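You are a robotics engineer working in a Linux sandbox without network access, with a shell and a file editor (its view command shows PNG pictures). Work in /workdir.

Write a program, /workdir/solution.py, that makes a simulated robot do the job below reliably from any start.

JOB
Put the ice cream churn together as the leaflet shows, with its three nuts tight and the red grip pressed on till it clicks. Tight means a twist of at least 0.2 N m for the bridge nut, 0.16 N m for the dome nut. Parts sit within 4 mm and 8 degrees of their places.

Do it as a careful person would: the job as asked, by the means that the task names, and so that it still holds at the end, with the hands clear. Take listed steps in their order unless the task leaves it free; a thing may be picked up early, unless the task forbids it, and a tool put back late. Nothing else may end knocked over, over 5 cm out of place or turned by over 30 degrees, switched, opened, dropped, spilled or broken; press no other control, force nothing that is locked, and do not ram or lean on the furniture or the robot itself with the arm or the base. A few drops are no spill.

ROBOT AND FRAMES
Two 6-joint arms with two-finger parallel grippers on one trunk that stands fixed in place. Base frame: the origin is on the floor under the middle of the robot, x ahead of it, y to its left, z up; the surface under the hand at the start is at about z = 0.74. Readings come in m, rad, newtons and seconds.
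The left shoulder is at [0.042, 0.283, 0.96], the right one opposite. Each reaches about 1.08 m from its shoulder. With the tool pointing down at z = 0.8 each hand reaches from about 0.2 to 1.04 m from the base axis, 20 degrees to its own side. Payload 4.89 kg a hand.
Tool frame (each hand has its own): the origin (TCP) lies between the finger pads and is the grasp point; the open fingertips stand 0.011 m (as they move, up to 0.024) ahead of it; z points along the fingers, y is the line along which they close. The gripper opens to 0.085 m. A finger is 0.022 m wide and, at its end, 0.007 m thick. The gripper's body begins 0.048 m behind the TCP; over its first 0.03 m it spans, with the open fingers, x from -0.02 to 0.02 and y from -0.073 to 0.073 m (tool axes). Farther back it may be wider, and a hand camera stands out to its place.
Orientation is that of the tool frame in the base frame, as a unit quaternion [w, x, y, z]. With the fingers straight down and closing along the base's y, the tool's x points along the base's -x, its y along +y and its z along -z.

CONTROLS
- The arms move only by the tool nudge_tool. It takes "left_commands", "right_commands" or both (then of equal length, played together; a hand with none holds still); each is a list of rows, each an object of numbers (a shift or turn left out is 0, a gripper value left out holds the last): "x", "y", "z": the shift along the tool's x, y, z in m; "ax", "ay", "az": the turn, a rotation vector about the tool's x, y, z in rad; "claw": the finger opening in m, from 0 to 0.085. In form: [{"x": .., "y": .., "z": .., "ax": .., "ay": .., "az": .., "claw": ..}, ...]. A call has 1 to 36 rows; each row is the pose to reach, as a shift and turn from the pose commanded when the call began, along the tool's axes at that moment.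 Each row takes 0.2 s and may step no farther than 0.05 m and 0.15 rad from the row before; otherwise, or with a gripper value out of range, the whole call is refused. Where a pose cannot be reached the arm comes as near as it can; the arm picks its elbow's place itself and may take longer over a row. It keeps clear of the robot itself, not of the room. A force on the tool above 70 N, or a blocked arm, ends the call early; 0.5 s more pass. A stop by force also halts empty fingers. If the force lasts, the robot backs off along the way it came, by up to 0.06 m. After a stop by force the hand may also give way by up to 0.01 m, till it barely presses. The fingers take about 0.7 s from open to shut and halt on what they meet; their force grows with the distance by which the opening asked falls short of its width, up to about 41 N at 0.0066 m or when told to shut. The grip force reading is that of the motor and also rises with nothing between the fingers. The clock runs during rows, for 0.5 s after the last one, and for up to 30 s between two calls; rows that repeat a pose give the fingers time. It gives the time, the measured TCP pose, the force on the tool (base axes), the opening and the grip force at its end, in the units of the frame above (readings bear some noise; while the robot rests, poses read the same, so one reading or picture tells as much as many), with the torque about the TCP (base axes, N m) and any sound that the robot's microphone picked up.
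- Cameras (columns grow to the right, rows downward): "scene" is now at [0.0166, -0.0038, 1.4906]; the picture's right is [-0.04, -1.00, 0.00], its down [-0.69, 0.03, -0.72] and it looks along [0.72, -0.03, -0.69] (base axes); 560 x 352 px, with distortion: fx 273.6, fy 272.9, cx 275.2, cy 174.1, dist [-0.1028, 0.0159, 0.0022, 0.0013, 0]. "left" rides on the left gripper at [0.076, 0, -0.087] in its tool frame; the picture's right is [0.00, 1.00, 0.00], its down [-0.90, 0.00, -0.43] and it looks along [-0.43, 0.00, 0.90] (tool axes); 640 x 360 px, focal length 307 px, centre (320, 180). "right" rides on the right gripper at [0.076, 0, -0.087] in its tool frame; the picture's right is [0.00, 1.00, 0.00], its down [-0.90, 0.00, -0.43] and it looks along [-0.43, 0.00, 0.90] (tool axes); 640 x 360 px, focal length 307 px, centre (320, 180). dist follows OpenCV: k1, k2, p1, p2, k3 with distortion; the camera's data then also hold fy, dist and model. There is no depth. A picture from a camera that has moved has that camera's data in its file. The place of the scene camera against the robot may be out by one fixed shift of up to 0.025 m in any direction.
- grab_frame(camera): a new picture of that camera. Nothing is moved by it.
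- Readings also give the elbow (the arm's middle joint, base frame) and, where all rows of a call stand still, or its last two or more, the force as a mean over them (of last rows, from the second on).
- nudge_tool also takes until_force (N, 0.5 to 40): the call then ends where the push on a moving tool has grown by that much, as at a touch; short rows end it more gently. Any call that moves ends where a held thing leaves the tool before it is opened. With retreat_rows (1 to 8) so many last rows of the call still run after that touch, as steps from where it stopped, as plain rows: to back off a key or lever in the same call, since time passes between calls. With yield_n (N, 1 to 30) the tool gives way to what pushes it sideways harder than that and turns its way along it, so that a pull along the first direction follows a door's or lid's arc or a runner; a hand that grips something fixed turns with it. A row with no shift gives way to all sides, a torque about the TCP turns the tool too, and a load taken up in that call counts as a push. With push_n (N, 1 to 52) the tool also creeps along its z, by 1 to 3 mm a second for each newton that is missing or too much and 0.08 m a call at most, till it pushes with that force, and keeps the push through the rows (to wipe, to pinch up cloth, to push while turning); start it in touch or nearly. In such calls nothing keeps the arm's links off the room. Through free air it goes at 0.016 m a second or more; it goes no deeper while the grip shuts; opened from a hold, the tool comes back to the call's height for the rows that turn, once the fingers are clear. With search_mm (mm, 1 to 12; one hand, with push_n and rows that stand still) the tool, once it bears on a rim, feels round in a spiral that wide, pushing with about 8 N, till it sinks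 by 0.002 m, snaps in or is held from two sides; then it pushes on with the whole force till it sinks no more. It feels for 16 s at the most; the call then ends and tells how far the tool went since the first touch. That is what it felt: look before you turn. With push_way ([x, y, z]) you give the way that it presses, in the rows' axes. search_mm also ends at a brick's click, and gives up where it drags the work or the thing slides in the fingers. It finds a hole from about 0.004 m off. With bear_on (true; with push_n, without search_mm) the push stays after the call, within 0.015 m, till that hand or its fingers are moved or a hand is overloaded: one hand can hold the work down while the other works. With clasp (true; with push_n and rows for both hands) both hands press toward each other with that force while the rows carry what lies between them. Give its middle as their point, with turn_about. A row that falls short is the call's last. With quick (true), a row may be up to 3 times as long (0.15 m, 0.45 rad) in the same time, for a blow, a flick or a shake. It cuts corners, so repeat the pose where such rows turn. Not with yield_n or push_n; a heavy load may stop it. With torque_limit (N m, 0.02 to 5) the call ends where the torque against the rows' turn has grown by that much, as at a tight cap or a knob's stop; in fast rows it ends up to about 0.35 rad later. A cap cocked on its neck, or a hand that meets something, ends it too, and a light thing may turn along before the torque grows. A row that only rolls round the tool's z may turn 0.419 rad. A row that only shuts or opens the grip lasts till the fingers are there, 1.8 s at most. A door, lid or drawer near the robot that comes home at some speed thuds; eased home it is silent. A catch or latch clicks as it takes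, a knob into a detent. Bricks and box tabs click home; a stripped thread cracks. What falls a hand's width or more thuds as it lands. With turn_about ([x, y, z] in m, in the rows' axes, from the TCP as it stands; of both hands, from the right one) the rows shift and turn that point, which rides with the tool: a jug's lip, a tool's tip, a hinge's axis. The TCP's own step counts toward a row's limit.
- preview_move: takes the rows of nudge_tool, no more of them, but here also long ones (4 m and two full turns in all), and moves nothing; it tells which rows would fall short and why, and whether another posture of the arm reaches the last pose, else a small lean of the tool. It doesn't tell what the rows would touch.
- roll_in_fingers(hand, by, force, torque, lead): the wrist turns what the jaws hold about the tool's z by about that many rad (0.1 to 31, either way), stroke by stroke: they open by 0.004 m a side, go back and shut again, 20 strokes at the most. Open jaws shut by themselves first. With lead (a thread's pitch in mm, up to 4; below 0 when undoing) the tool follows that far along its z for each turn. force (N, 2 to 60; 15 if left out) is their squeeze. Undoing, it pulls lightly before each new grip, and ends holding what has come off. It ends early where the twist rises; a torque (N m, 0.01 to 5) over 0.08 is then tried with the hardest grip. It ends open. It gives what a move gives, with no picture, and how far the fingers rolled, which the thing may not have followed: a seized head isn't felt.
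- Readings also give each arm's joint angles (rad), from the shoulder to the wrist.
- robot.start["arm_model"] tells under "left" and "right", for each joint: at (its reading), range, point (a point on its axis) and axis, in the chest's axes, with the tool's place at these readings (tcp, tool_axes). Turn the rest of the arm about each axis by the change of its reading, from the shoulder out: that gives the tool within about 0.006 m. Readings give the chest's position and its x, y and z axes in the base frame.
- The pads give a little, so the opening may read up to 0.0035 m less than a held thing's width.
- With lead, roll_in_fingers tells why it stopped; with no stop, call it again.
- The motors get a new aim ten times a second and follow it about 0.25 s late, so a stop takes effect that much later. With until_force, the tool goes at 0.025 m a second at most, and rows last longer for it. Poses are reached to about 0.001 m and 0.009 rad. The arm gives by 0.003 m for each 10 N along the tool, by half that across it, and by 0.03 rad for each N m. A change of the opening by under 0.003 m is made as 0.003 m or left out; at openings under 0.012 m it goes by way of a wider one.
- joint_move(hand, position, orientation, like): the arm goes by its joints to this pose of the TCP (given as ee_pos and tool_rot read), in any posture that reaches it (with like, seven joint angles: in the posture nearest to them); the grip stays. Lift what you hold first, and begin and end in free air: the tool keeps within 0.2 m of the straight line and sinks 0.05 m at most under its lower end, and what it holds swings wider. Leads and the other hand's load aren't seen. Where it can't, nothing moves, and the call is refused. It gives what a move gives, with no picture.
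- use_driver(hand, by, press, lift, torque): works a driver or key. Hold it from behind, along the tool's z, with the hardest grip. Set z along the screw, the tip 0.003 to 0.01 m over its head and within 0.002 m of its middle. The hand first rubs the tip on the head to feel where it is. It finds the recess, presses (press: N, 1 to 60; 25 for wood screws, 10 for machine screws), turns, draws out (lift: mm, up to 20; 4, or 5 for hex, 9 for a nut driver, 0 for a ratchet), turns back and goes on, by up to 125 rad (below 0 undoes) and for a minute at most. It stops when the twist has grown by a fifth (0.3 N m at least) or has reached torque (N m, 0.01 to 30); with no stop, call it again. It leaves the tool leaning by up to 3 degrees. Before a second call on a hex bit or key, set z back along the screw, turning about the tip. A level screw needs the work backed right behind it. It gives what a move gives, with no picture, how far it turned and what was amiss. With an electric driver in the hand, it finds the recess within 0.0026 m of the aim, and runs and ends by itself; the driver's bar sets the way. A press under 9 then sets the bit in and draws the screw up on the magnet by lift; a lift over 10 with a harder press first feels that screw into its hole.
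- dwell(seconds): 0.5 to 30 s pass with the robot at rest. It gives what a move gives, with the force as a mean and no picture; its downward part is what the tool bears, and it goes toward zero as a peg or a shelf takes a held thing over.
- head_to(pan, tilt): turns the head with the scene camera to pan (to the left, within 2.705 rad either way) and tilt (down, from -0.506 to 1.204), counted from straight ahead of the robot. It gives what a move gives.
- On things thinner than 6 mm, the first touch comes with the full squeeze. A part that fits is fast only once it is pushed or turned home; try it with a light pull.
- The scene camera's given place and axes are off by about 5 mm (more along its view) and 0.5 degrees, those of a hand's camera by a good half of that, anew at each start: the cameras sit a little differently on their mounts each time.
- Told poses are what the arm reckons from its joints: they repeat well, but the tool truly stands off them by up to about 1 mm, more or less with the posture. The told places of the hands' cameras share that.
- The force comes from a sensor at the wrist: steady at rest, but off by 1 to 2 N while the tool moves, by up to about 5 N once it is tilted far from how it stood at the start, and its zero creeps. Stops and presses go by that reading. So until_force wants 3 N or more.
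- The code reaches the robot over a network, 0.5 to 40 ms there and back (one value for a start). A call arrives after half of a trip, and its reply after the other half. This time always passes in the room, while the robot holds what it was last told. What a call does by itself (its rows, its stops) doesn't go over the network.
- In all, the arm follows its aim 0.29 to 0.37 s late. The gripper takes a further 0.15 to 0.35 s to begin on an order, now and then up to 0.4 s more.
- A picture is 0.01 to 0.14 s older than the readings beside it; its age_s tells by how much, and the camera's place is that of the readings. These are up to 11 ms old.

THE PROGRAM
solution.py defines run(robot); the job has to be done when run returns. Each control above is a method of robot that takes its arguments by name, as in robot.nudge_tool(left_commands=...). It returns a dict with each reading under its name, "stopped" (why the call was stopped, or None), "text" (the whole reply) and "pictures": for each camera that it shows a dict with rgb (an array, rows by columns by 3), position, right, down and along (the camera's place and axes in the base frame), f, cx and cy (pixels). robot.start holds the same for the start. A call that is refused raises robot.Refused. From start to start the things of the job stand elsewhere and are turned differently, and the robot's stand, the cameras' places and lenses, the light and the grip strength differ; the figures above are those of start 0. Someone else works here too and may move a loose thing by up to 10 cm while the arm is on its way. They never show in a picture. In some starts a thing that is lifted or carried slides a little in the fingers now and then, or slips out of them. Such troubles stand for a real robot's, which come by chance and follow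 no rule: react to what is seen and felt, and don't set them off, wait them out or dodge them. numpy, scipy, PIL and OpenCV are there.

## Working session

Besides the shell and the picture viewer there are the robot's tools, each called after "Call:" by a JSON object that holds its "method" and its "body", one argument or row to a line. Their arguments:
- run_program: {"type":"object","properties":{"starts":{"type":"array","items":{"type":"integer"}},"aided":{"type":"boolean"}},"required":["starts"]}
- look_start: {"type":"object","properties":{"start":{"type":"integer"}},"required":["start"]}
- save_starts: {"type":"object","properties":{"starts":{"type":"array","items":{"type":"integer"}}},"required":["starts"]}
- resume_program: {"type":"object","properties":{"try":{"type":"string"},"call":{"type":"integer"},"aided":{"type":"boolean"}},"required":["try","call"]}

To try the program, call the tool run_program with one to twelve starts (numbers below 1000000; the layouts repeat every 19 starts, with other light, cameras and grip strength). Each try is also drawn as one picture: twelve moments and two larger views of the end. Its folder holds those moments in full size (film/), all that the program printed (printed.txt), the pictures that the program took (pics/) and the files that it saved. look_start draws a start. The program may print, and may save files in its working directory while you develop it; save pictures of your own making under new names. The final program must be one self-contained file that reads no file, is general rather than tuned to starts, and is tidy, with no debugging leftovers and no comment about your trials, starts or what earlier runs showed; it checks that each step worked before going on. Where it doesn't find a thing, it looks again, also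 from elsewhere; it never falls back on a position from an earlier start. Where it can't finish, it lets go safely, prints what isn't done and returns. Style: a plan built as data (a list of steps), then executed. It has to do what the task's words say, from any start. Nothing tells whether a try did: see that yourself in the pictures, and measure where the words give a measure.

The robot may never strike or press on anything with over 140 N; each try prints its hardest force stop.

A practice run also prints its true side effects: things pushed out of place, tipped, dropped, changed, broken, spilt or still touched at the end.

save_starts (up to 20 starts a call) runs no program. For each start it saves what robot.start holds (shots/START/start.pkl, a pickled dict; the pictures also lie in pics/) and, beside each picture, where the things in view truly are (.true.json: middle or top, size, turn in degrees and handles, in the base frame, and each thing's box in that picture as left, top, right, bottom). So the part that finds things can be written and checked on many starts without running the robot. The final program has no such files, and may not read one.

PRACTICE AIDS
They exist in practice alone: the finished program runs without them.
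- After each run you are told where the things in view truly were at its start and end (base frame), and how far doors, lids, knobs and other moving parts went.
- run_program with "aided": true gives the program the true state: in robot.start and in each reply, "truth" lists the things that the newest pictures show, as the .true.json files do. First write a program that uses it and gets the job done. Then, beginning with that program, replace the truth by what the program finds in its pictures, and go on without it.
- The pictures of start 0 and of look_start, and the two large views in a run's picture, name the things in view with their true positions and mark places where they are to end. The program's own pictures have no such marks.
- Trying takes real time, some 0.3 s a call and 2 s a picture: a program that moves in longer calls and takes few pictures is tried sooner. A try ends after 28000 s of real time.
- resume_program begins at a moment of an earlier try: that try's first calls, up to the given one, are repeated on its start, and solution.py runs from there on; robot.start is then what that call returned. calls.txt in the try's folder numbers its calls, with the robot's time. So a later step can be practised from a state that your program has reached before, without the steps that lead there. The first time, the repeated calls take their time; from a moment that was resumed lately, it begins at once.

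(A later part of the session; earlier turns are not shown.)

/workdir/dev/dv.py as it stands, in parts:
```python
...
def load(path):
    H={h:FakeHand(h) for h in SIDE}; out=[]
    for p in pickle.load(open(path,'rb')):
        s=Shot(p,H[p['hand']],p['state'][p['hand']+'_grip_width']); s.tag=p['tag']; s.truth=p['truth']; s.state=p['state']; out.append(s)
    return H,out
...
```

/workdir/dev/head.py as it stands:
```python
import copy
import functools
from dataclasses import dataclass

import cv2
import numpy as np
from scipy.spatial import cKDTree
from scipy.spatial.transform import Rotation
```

View /workdir/start0/pics/000_scene.png

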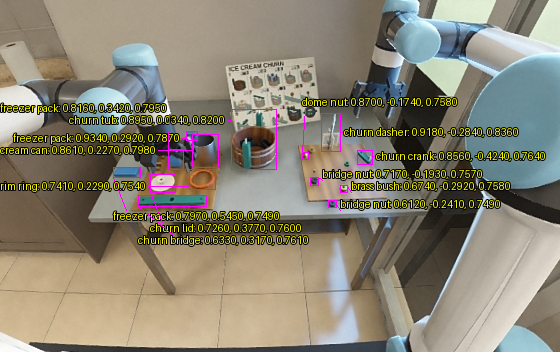

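```bash
cd /workdir && ls runs && cat runs/011_start26/log.txt | cut -c1-260 | head -150; ls v | head -80; cat dev/dv.py
```

```text
002_start10
003_start10
004_start10
005_start15
006_start12
006_start15
007_start0
008_start19
008_start20
008_start21
008_start22
008_start23
008_start24
008_start25
008_start26
008_start27
008_start28
009_start0
010_start0
011_start0
011_start22
011_start26
012_start0
013_start26
[0] == 0 survey t 0
[19] found tub 0.51
[19] found board 0.56
[19] found board 0.45
[19] found leaflet 0.52
[19] found bridge 0.77
[19] found lid 0.78
[19] found ring 0.55
[19] found pack 0.76
[19] found pack 0.73
[19] found pack 0.7
[19] found pack 0.6
[19] found can 0.59
[19] found dasher 0.47
[19] found crank 0.61
[19] found grip 0.56
[19] found bush 0.47
[19] found dome 0.45
[19] found spacer 0.57
[19] found nut 0.58
[19] found nut 0.56
[19] == 1 tub t 108
[23] locate tub 0.09 0.54 [ 0.887  -0.0027  0.82  ] 0 0.7395
[26] pregrasp tub 0.53 [-0.   0.2 -0.3 -0.4  0.2  0. ]
[29] gripped None 24.0 23.2 [-0.4 -0.7  0.7  0.5  2.5  1.1] [-0.4 -1.6  0.6]
[30] towed None [ 6.2  1.3 -0.8]
[46] tub 0.501891275566846 [ 0.6972 -0.0531  0.739 ] [array([ 1.8866, -1.4845, -5.5986,  1.6866, -0.0366, -0.6193]), array([ 1.403 ,  4.8473, -5.5035,  0.4448,  1.4659, -4.7344])]
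[46] == 2 can t 179
[50] locate can 0.61 0.61 [0.9419 0.1968 0.7972] 0 0.7472
[50] move left 0.0 [15, 15]
[52] pregrasp can 0.59 [ 0.4 -0.7 -0.2 -3.4 -2.8  0. ]
[55] gripped None 5.6 3.4 [-0.2 -0.2 -0.2  7.4  2.4  0.3] [-1.  -1.4  0.6]
[62] hold can 0.67 [-1.7 -0.3 -0.7 13.  -6.5 19.9] 0.66
[62] seat tub 0.5 [-0.4 -0.2 -0.1 -0.6  2.5 -1.4] [ 0.6968 -0.0533  0.7389]
[64] lag [ 0.5  0.5 -0.   5.4 -2.3  4.7]
[65] lowered row 23 (left): F 6.4 [0.4 0.3 0.1 3.7 2.7 4.7] [-0.4 -1.3 -2.2]
[66] felt None t: 181.3
left_ee_pos: [0.7081, -0.0135, 0.8568]
left_tool_rot: [0.125, 0.174, 0.977, -0.019]
left_force: [-6.0, -2.9, 7.3]
left_mean force: [-2.5, -0.78, 5.55]
left_wrist_torque: [-0.14, 0.18, -0.02]
left_grip_width: 0.006
left_grasp_force: 42.7
left_joint angles: [0.424, 0.726, 0.0, 1.415, 2.393, 1.595, 0.07]
left_elbow: [0.314, 0.2972, 1.278]
right_ee_pos: [0.4296, -0.2997, 1.1506]
right_tool_ro 0.8 [ 1.3  2.  -0.4 -8.4  7.4 25.5] [-6.  -2.9  7.3]
[69] fitted can 0.75 [-0.1  1.3  0.4 -0.8  0.9 -0.4]
[69] == 3 pack t 267
[73] locate pack 0.75 0.76 [0.8182 0.419  0.7945] 0 0.7471
[73] move left 0.0 [15, 15]
[75] pregrasp pack 0.69 [-0.5  0.4  0.   2.5  7.8 -3.3]
[78] gripped None 44.0 44.0 [-7.3  3.7  3.6 14.4 -5.5 18.4] [-0.6 -0.9  0.6]
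[84] hold pack 0.68 [ -1.9  -0.7   1.8  -7.9   3.8 -15.8] 0.68
[84] seat tub 0.57 [-0.2 -0.1  0.4 -1.2  1.1 -0.8] [ 0.6966 -0.0534  0.7393]
[86] lag [ -2.6  -1.    5.4 -19.1  10.7 -22.9]
[88] lowered None -1.2 [-0.2 -0.3 -0.1 -2.6 -8.4  0.5] [1.  0.1 3.1]
[91] fitted pack 0.55 [ -0.1   0.3   0.7  -5.4 -25.  -26. ]
[91] == 4 pack t 334
[95] locate pack 0.74 0.75 [0.9372 0.3168 0.7955] 0 0.7481
[95] move left 0.0 [15, 15]
[98] pregrasp pack 0.69 [ 0.2 -0.1 -0.6 -3.1  0.1  0.2]
[101] gripped None 44.0 44.0 [-5.   6.8  2.9 18.1 -7.9 19.6] [-0.7  0.  -1. ]
[107] hold pack 0.72 [ -1.1  -1.    0.3  -2.6  -0.4 -16.5] 0.72
[107] seat tub 0.62 [ 0.3  0.5 -0.4  0.7  0.4 -1.1] [ 0.6968 -0.0529  0.7389]
[109] lag [ -0.4  -0.6   4.2 -13.1   7.2 -18.1]
[111] lowered row 2 (left): F 0.5 [ 0.5 -0.3  0.  -1.   2.9  1. ] [-0.6 -1.3  0.6]
[114] fitted pack 0.56 [-0.2 -0.   0.8  7.4 -9.7 -6.3]
[114] == 5 pack t 399
[118] locate pack 0.71 0.73 [0.897  0.3888 0.7947] 0 0.7473
[118] move left 0.0 [15, 15]
[120] pregrasp pack 0.71 [-0.1  0.1 -0.   1.3  0.9 -1.6]
[123] gripped None 44.0 44.0 [-0.3  0.6  2.4  5.2 -6.3 -4.5] [-0.5 -0.3  0. ]
[129] hold pack 0.68 [-0.7 -1.2  0.6 13.1 11.7 17.7] 0.68
[129] seat tub 0.55 [-0.4 -0.8  0.4 -0.2  0.7  4.1] [ 0.6964 -0.0536  0.7392]
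[131] lag [ 0.4 -0.2  0.8 -0.9  1.9  2.9]
[133] lowered row 2 (left): F -0.1 [ 0.3 -0.1  0.   2.4 -2.6  6.1] [-0.4 -0.2  0.3]
[136] fitted pack 0.56 [ -0.3   0.6   1.  -13.2  23.3  53.7]
[136] == 6 pack t 455
[141] locate pack 0.76 0.76 [0.9713 0.4848 0.7485] 90 0.7396
[141] aside pack 0 [0.845 0.075 0.74 ]
[143] pregrasp pack 0.01 [ 0.   0.  -0.3 -5.8  4.1  0. ]
[144] TROUBLE the pack is no longer where it was
[150] search pack 0.18 0.76
[154] locate pack 0.76 0.77 [0.9552 0.5677 0.7482] 90 0.7393
[154] aside pack 0 [0.845 0.075 0.74 ]
[156] pregrasp pack 0.71 [ 0.1 -0.   0.3 -2.9  6.6  0.2]
[159] gripped None 44.0 44.0 [ 1.5 -0.7 -0.2  1.5  2.4  0.5] [-0.9 -0.9  0.9]
[162] hold pack 0.65 [ -2.2   0.4   0.8   0.7 -12.2  -7.5] 0.65
[164] set down row 12 (left): F [ 0.5  0.1 -2.  -1.5 -0.7 -1.4] [-2.6 -1.5 -1.2]
[170] locate pack 0.74 0.76 [0.8445 0.0754 0.7858] 0 0.7384
[170] move left 0.0 [15, 15]
[172] pregrasp pack 0.67 [-0.1  0.2  0.2  0.5 -0.  -2.1]
[175] gripped None 44.0 44.0 [ 0.4  0.3  0.3 -0.7 -3.   0.1] [-0.6  0.6 -0.4]
[181] hold pack 0.71 [ 1.3  0.2 -0.6 -1.4  4.   2.8] 0.7
[181] seat tub 0.56 [ 0.5 -0.1 -0.6 -0.1  0.8 -1.4] [ 0.6969 -0.0538  0.7387]
[183] lag [ 0.2 -0.6 -0.   1.6 -0.2  4.6]
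[184] lowered row 26 (left): F 26.8 [ 0.1 -0.5 -0.   1.8  0.9  3.4] [ 0.4 -0.2  1. ]
[185] felt row 2 (left): it sank and bears again, or is held from two sides; the commanded pose is now the measured one t: 436.1
left_ee_pos: [0.6538, -0.0203, 0.8498]
left_tool_rot: [-0.123, 0.319, 0.939, 0.043]
left_force: [0.8, 0.0, 1.3]
left_mean force: [0.59, 0.34, 5.44]
left_wrist_torque: [-0.05, 0.16, 0.01]
left_grip_width: 0.044
left_grasp_force: 43.1
left_joint angles: [0.471, 0.864, 0.0, 1.037, 1.642, 1.62, -0.178]
left_elbow: [0.3451, 0.267, 1.2358]
right_ee_pos: [0.4298, -0.2996, 1.1505]
right_tool_rot: 0.9 [ 1.6 -1.4 -0.   4.9 -2.3  2.8] [0.8 0.  1.3]
[188] fitted pack 0.58 [ 0.9 -0.5  2.4 -0.2  2.9  6.4]
[188] == 7 dasher t 573
[193] locate dasher 0.46 0.53 [ 0.9261 -0.193   0.8371] 0 0.7486
[193] move right 0.0 [30, 30]
[195] pregrasp dasher 0.56 [ 0.3  0.  -0.1 -2.8 -3.   0.7]
[198] gripped None 10.0 10.0 [-0.4  1.6  0.2 -3.1 -1.1  3.4] [ 0.1 -2.1 -0.4]
[204] hold dasher 0.57 [-0.7 -0.6 -0.5  7.8 -4.8 -4.4] 0.57
[204] seat can 0.73 [ 0.2  0.7  0.1 -0.6  1.4 -0. ] [ 0.6969 -0.0526  0.7531]
[206] lag [ 1.  -1.3  0.2 -0.2  0.8 -0.7]
[208] lowered row 4 (right): F 2.1 [ 0.1 -0.3 -0.   0.8 -3.2  1.1] [ 1.6 -0.5 -0.8]
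[209] felt None t: 505.7
left_ee_pos: [0.4307, 0.3001, 1.1507]
left_tool_rot: [-0.001, 0.002, 1.0, 0.001]
left_force: [0.9, 0.0, 0.4]
left_mean force: [0.92, 0.09, 0.43]
left_wrist_torque: [0.01, 0.16, -0.01]
left_grip_width: 0.0508
left_grasp_force: 0.0
left_joint angles: [-0.037, -0.297, 0.0, 1.799, 1.501, 1.573, -0.042]
left_elbow: [-0.064, 0.408, 1.3661]
right_ee_pos: [0.6924, -0.0585, 0.9137]
right_tool_rot: 1.8 [ 0.6 -2.7 -0.1 11.6 -1.7 -8.8] [1.  2.  6.3]
[212] fitted dasher 0.46 [ 0.9  0.4  0.4 -7.6  7.5  3.3]
[212] == 8 ring t 677
[216] locate ring 0.27 0.65 [0.793  0.2095 0.7539] 0 0.7479
[216] move left 0.7 [30, 30]
[218] pregrasp ring 0.67 [ 0.1  0.1 -0.3  0.8  3.4 -0.4]
[221] gripped None 9.2 10.400000000000002 [-0.3 -0.8 -0.4  5.4  1.7 -4.7] [-0.7 -0.7  0.1]
[228] hold ring 0.68 [ 1.1 -0.5 -1.6 12.5 -1.4  8.2] 0.68
[228] seat can 0.8 [-0.4  0.5  0.3 -0.7 -1.5  0. ] [ 0.6966 -0.0521  0.7533]
[230] lag [ 0.6  0.5  0.6  0.7 -0.8  4.2]
[231] lowered row 34 (left): F 1.1 [ 0.3 -0.4 -0.3 -7.1 -0.8 -3.8] [-0.5 -1.8  0.9]
[234] fitted ring 0.74 [-1.   0.2  0.3  0.2  8.1  2.1]
[234] == 9 lid t 740
[238] locate lid 0.63 0.66 [0.7176 0.3923 0.7602] 0 0.748
[238] move left 0.0 [0, 0]
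[240] pregrasp lid 0.74 [ 0.1  0.2 -0.2  1.2  3.8 -0.3]
[243] gripped None 28.0 27.6 [-2.6  1.5  3.5 10.2  1.6  5.4] [-0.1 -0.1  0.1]
[249] hold lid 0.59 [-0.5 -0.3  0.1  1.4 -9.3  8.9] 0.59
b.png
m0.png
m1.png
import glob,pickle,time,json,sys
import os
for _f in ('/workdir/v/a.png',):
    if os.path.exists(_f): os.remove(_f)
_src=open('/workdir/dev/head.py').read()+''.join(open(f).read() for f in sorted(glob.glob('/workdir/src/*.py')))
open('/tmp/_all.py','w').write(_src)
exec(compile(_src,'/tmp/_all.py','exec'))
np.set_printoptions(precision=3,suppress=True,linewidth=170)
class FakeHand:
    def __init__(s,side): s.side=side; s.mount=NOMINAL_MOUNT.copy()
def load(path):
    H={h:FakeHand(h) for h in SIDE}; out=[]
    for p in pickle.load(open(path,'rb')):
        s=Shot(p,H[p['hand']],p['state'][p['hand']+'_grip_width']); s.tag=p['tag']; s.truth=p['truth']; s.state=p['state']; out.append(s)
    return H,out
def savei(n,im): cv2.imwrite(n,np.ascontiguousarray(im[...,::-1]))
def overlay(shot,shape,T,size=400,others=(),gamma=0.8,centre=None,radius=None,dots=True):
    c=carry(T,shape.centre if centre is None else centre); d=np.linalg.norm(c-shot.camera[:3,3])
    px=shot.pixels(c); r=(radius or shape.radius)/d*shot.focal*1.15+3; k=size/(2*r)
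    A=np.array([[k,0,size/2-k*px[0]],[0,k,size/2-k*px[1]]])
    im=cv2.warpAffine((255*(shot.rgb/255.)**gamma).astype(np.uint8),A,(size,size),flags=cv2.INTER_CUBIC)
    if dots:
        m=Match(shot,shape,T,2,list(others)+(shot.fingers() if not np.allclose(T,shot.tool) else []),spacing=min(3,7/k))
        if len(m):
            w=m.misses(T,1.0)[1]
            for p,q in zip(m.pixels,w):
                cv2.circle(im,tuple(np.round((A@[*p,1])*16).astype(int)),14,(0,255,0) if q>0.4 else (255,0,255),-1,cv2.LINE_AA,4)
    return im
def grid(ims,cols):
    ims=list(ims)
    while len(ims)%cols: ims.append(np.zeros_like(ims[0]))
    return np.vstack([np.hstack(ims[i:i+cols]) for i in range(0,len(ims),cols)])
def joint_fit(items,hands,reaches=(10,6,3,2,2),verbose=False):
    """items: list of [shape,T,shots,prior]; fits poses and mounts"""
    hs=list(hands); n=len(items); Pm=stiffness(0.003,0.006); anchors=[it[1] for it in items]
    for reach in reaches:
        for rep in range(3):
            N=6*(n+len(hs)); H=np.zeros((N,N)); g=np.zeros(N)
            for i,(shape,T,shots,prior) in enumerate(items):
                H[6*i:6*i+6,6*i:6*i+6]+=prior; g[6*i:6*i+6]+=prior@step_between(T,anchors[i])
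                for s in shots:
                    m=Match(s,shape,T,reach,s.fingers())
                    if len(m)<6: continue
                    a,b,t=m.equations(T,reach*(0.8,0.6,0.4)[rep]); j=n+hs.index(s.hand)
                    J=np.zeros((len(t),N)); J[:,6*i:6*i+6]=a; J[:,6*j:6*j+6]=b; H+=J.T@J; g+=J.T@t
            for j,h in enumerate(hs):
                k=6*(n+j); H[k:k+6,k:k+6]+=Pm; g[k:k+6]+=Pm@step_between(h.mount,NOMINAL_MOUNT)
            d=np.linalg.solve(H,g)
            for i in range(n): items[i][1]=nudged(items[i][1],d[6*i:6*i+6])
            for j,h in enumerate(hs): h.mount=nudged(h.mount,d[6*(n+j):6*(n+j)+6])
    return np.sqrt(np.diag(np.linalg.inv(H)))
def scene_px(p,P):
    C=pose(p['position'],np.column_stack([p['right'],p['down'],p['along']])); q=carry(inverse(C),P)
    x,y=q[...,0]/q[...,2],q[...,1]/q[...,2]; k1,k2,p1,p2,k3=p['dist']; r=x*x+y*y; g=1+k1*r+k2*r*r
    return np.stack([(x*g+2*p1*x*y+p2*(r+2*x*x))*p['f']+p['cx']-.5,(y*g+p1*(r+2*y*y)+2*p2*x*y)*p['fy']+p['cy']-.5],-1)
def mapgrid(xr,yr,z,k):
    xs=np.arange(xr[1],xr[0],-1/k); ys=np.arange(yr[1],yr[0],-1/k)
    return np.stack(np.broadcast_arrays(xs[:,None],ys[None],z),-1)
def gridlines(im,xr,yr,k,step=0.1):
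    im=np.ascontiguousarray(im); ov=im.copy()
    for x in np.arange(np.ceil(xr[0]/step)*step,xr[1],step):
        r=int((xr[1]-x)*k); cv2.line(ov,(0,r),(im.shape[1],r),(255,255,0)); cv2.putText(im,'%.2f'%x,(0,r),0,.35,(255,0,0))
    for y in np.arange(np.ceil(yr[0]/step)*step,yr[1],step):
        c=int((yr[1]-y)*k); cv2.line(ov,(c,0),(c,im.shape[0]),(255,255,0)); cv2.putText(im,'%.2f'%y,(c,10),0,.35,(255,0,0))
    return cv2.addWeighted(im,.7,ov,.3,0)
exec(open('/workdir/dev/rec.py').read())
def truths(S):
    out=[]
    for s in S:
        for t in s.truth or []:
            if not any(o['name']==t['name'] and np.linalg.norm(np.subtract(o['centre'],t['centre']))<0.004 for o in out): out.append(t)
    return out
def mosaic(S,G):
    W=np.array([s.plan(s.clear_view(),G)>0.99 for s in S]); I=np.array([s.plan(s.smooth,G) for s in S]); I[~W]=np.nan
    with np.errstate(all='ignore'):
        import warnings; warnings.simplefilter('ignore'); return np.nan_to_num(np.nanmedian(I,0)).astype(np.uint8)
```

```bash
cd /workdir && ls start0 start0/pics shots | head -40; python3 - <<'E'
import json,glob
seen={}
for f in glob.glob('shots/*/pics/*.true.json')+glob.glob('start0/pics/*.true.json'):
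    d=json.load(open(f))
    items=d if isinstance(d,list) else d.get('things',d)
    for t in items:
        if t['name'] not in seen: seen[t['name']]=t
for t in seen.values(): print({k:v for k,v in t.items() if k!='box'})
E
tail -60 runs/011_start26/log.txt | cut -c1-220 | grep -v '^left_\|^right_'; ls runs/011_start26 runs/011_start26/film
```

```text
shots:
0
1
10
11
12
13
14
15
16
17
18
2
3
4
5
6
7
8
9

start0:
pics

start0/pics:
000_left.json
000_left.png
000_right.json
000_right.png
000_scene.json
000_scene.png
{'name': 'churn tub', 'centre': [0.875, -0.004, 0.82], 'size': [0.23, 0.184, 0.161], 'yaw': -12.0, 'tilt': 0, 'foot_top_z': [0.74, 0.901]}
{'name': 'cream can', 'centre': [0.861, 0.235, 0.798], 'size': [0.084, 0.084, 0.1], 'yaw': -97.0, 'tilt': 0, 'foot_top_z': [0.748, 0.848]}
{'name': 'freezer pack', 'centre': [0.769, 0.475, 0.795], 'size': [0.044, 0.018, 0.095], 'yaw': 173.0, 'tilt': 0, 'foot_top_z': [0.748, 0.843]}
{'name': 'churn dasher', 'centre': [0.793, -0.416, 0.836], 'size': [0.072, 0.072, 0.177], 'yaw': 173.0, 'tilt': 0, 'foot_top_z': [0.748, 0.925]}
{'name': 'rim ring', 'centre': [0.75, 0.232, 0.754], 'size': [0.094, 0.092, 0.013], 'yaw': -177.0, 'tilt': 0, 'foot_top_z': [0.748, 0.761]}
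{'name': 'churn lid', 'centre': [0.745, 0.4, 0.76], 'size': [0.09, 0.09, 0.025], 'yaw': -97.0, 'tilt': 0, 'foot_top_z': [0.748, 0.773]}
{'name': 'churn bridge', 'centre': [0.646, 0.352, 0.761], 'size': [0.234, 0.034, 0.01], 'yaw': -97.0, 'tilt': 0, 'foot_top_z': [0.756, 0.766]}
{'name': 'brass bush', 'centre': [0.812, -0.29, 0.758], 'size': [0.026, 0.025, 0.02], 'yaw': -36.0, 'tilt': 0, 'foot_top_z': [0.748, 0.768]}
{'name': 'short spacer', 'centre': [0.917, -0.284, 0.754], 'size': [0.021, 0.021, 0.012], 'yaw': 97.0, 'tilt': 0, 'foot_top_z': [0.748, 0.759]}
{'name': 'churn crank', 'centre': [0.692, -0.406, 0.764], 'size': [0.078, 0.025, 0.033], 'yaw': 32.0, 'tilt': 0, 'foot_top_z': [0.748, 0.781]}
{'name': 'bridge nut', 'centre': [0.643, -0.194, 0.757], 'size': [0.028, 0.028, 0.018], 'yaw': 162.0, 'tilt': 0, 'foot_top_z': [0.748, 0.766]}
{'name': 'dome nut', 'centre': [0.636, -0.347, 0.758], 'size': [0.024, 0.024, 0.02], 'yaw': -130.0, 'tilt': 0, 'foot_top_z': [0.748, 0.767]}
[274] lowered row 27 (left): F 0.2 [-0.2 -0.2 -0.   5.  -1.  -0.1] [ 0.5  0.1 -1.7]
[277] fitted bridge 0.78 [-0.3  0.3 -1.2 -2.  -5.2 -1.5]
[277] == 11 nut t 873
[281] locate nut 0.49 0.53 [ 0.7104 -0.4316  0.7565] 0 0.7476
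[281] aside nut 0 [ 0.665 -0.245  0.748]
[283] pregrasp nut 0.44 [ 0.2  0.1 -0.  11.7 -7.  -0.6]
[286] gripped None 28.0 27.2 [  4.9  -2.1   1.8 -15.7   3.4  10.9] [-0.3 -1.4  0.6]
[289] hold nut 0.36 [ -1.9  -0.    1.2   1.1 -38.3  -5.1] 0.36
[291] set down row 12 (right): F [  2.7  -3.2  -1.7 -12.8  -1.7  12.6] [ 0.8 -0.9  1.4]
[298] locate nut 0.51 0.53 [ 0.6665 -0.2479  0.7569] 0 0.748
[298] move right 0.0 [0, 0]
[301] pregrasp nut 0.44 [-0.1  0.2 -0.2 17.7 -3.8  0.7]
[304] gripped None 28.0 27.2 [-0.2 -0.3  0.2  0.9 -2.7  1.5] [ 0.4 -0.3 -0.4]
[310] hold nut 0.39 [-0.2 -0.6  1.  38.9 62.1 -2.8] 0.39
[310] seat tub 0.54 [ 0.5  0.1  0.9 -1.   0.9 -7.3] [ 0.6975 -0.0533  0.7397]
[312] lag [-0.1  0.2 -0.4 -0.9  1.5 -0.2]
[313] lowered row 8 (right): F 5.5 [ 0.2 -0.6  0.  -3.1 -2.3  0.1] [ 0.  -0.7  0.4]
[314] None t: 787.5
[315] None t: 854.9
[316] the twist at the wrist rose to the torque asked for t: 890.8
[319] fitted nut 0.42 [ 0.3  0.2 -1.7  6.5  5.8  3.2]
runs/011_start26:
calls.txt
film
film.png
log.txt
pics
printed.txt
shots.pkl
solution.py
state0.pkl
state1.pkl
state10.pkl
state11.pkl
state12.pkl
state2.pkl
state3.pkl
state4.pkl
state5.pkl
state6.pkl
state7.pkl
state8.pkl
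state9.pkl

runs/011_start26/film:
00_0s.png
01_27s.png
02_85s.png
03_112s.png
04_148s.png
05_207s.png
06_277s.png
07_346s.png
08_436s.png
09_542s.png
10_668s.png
11_894s.png
```

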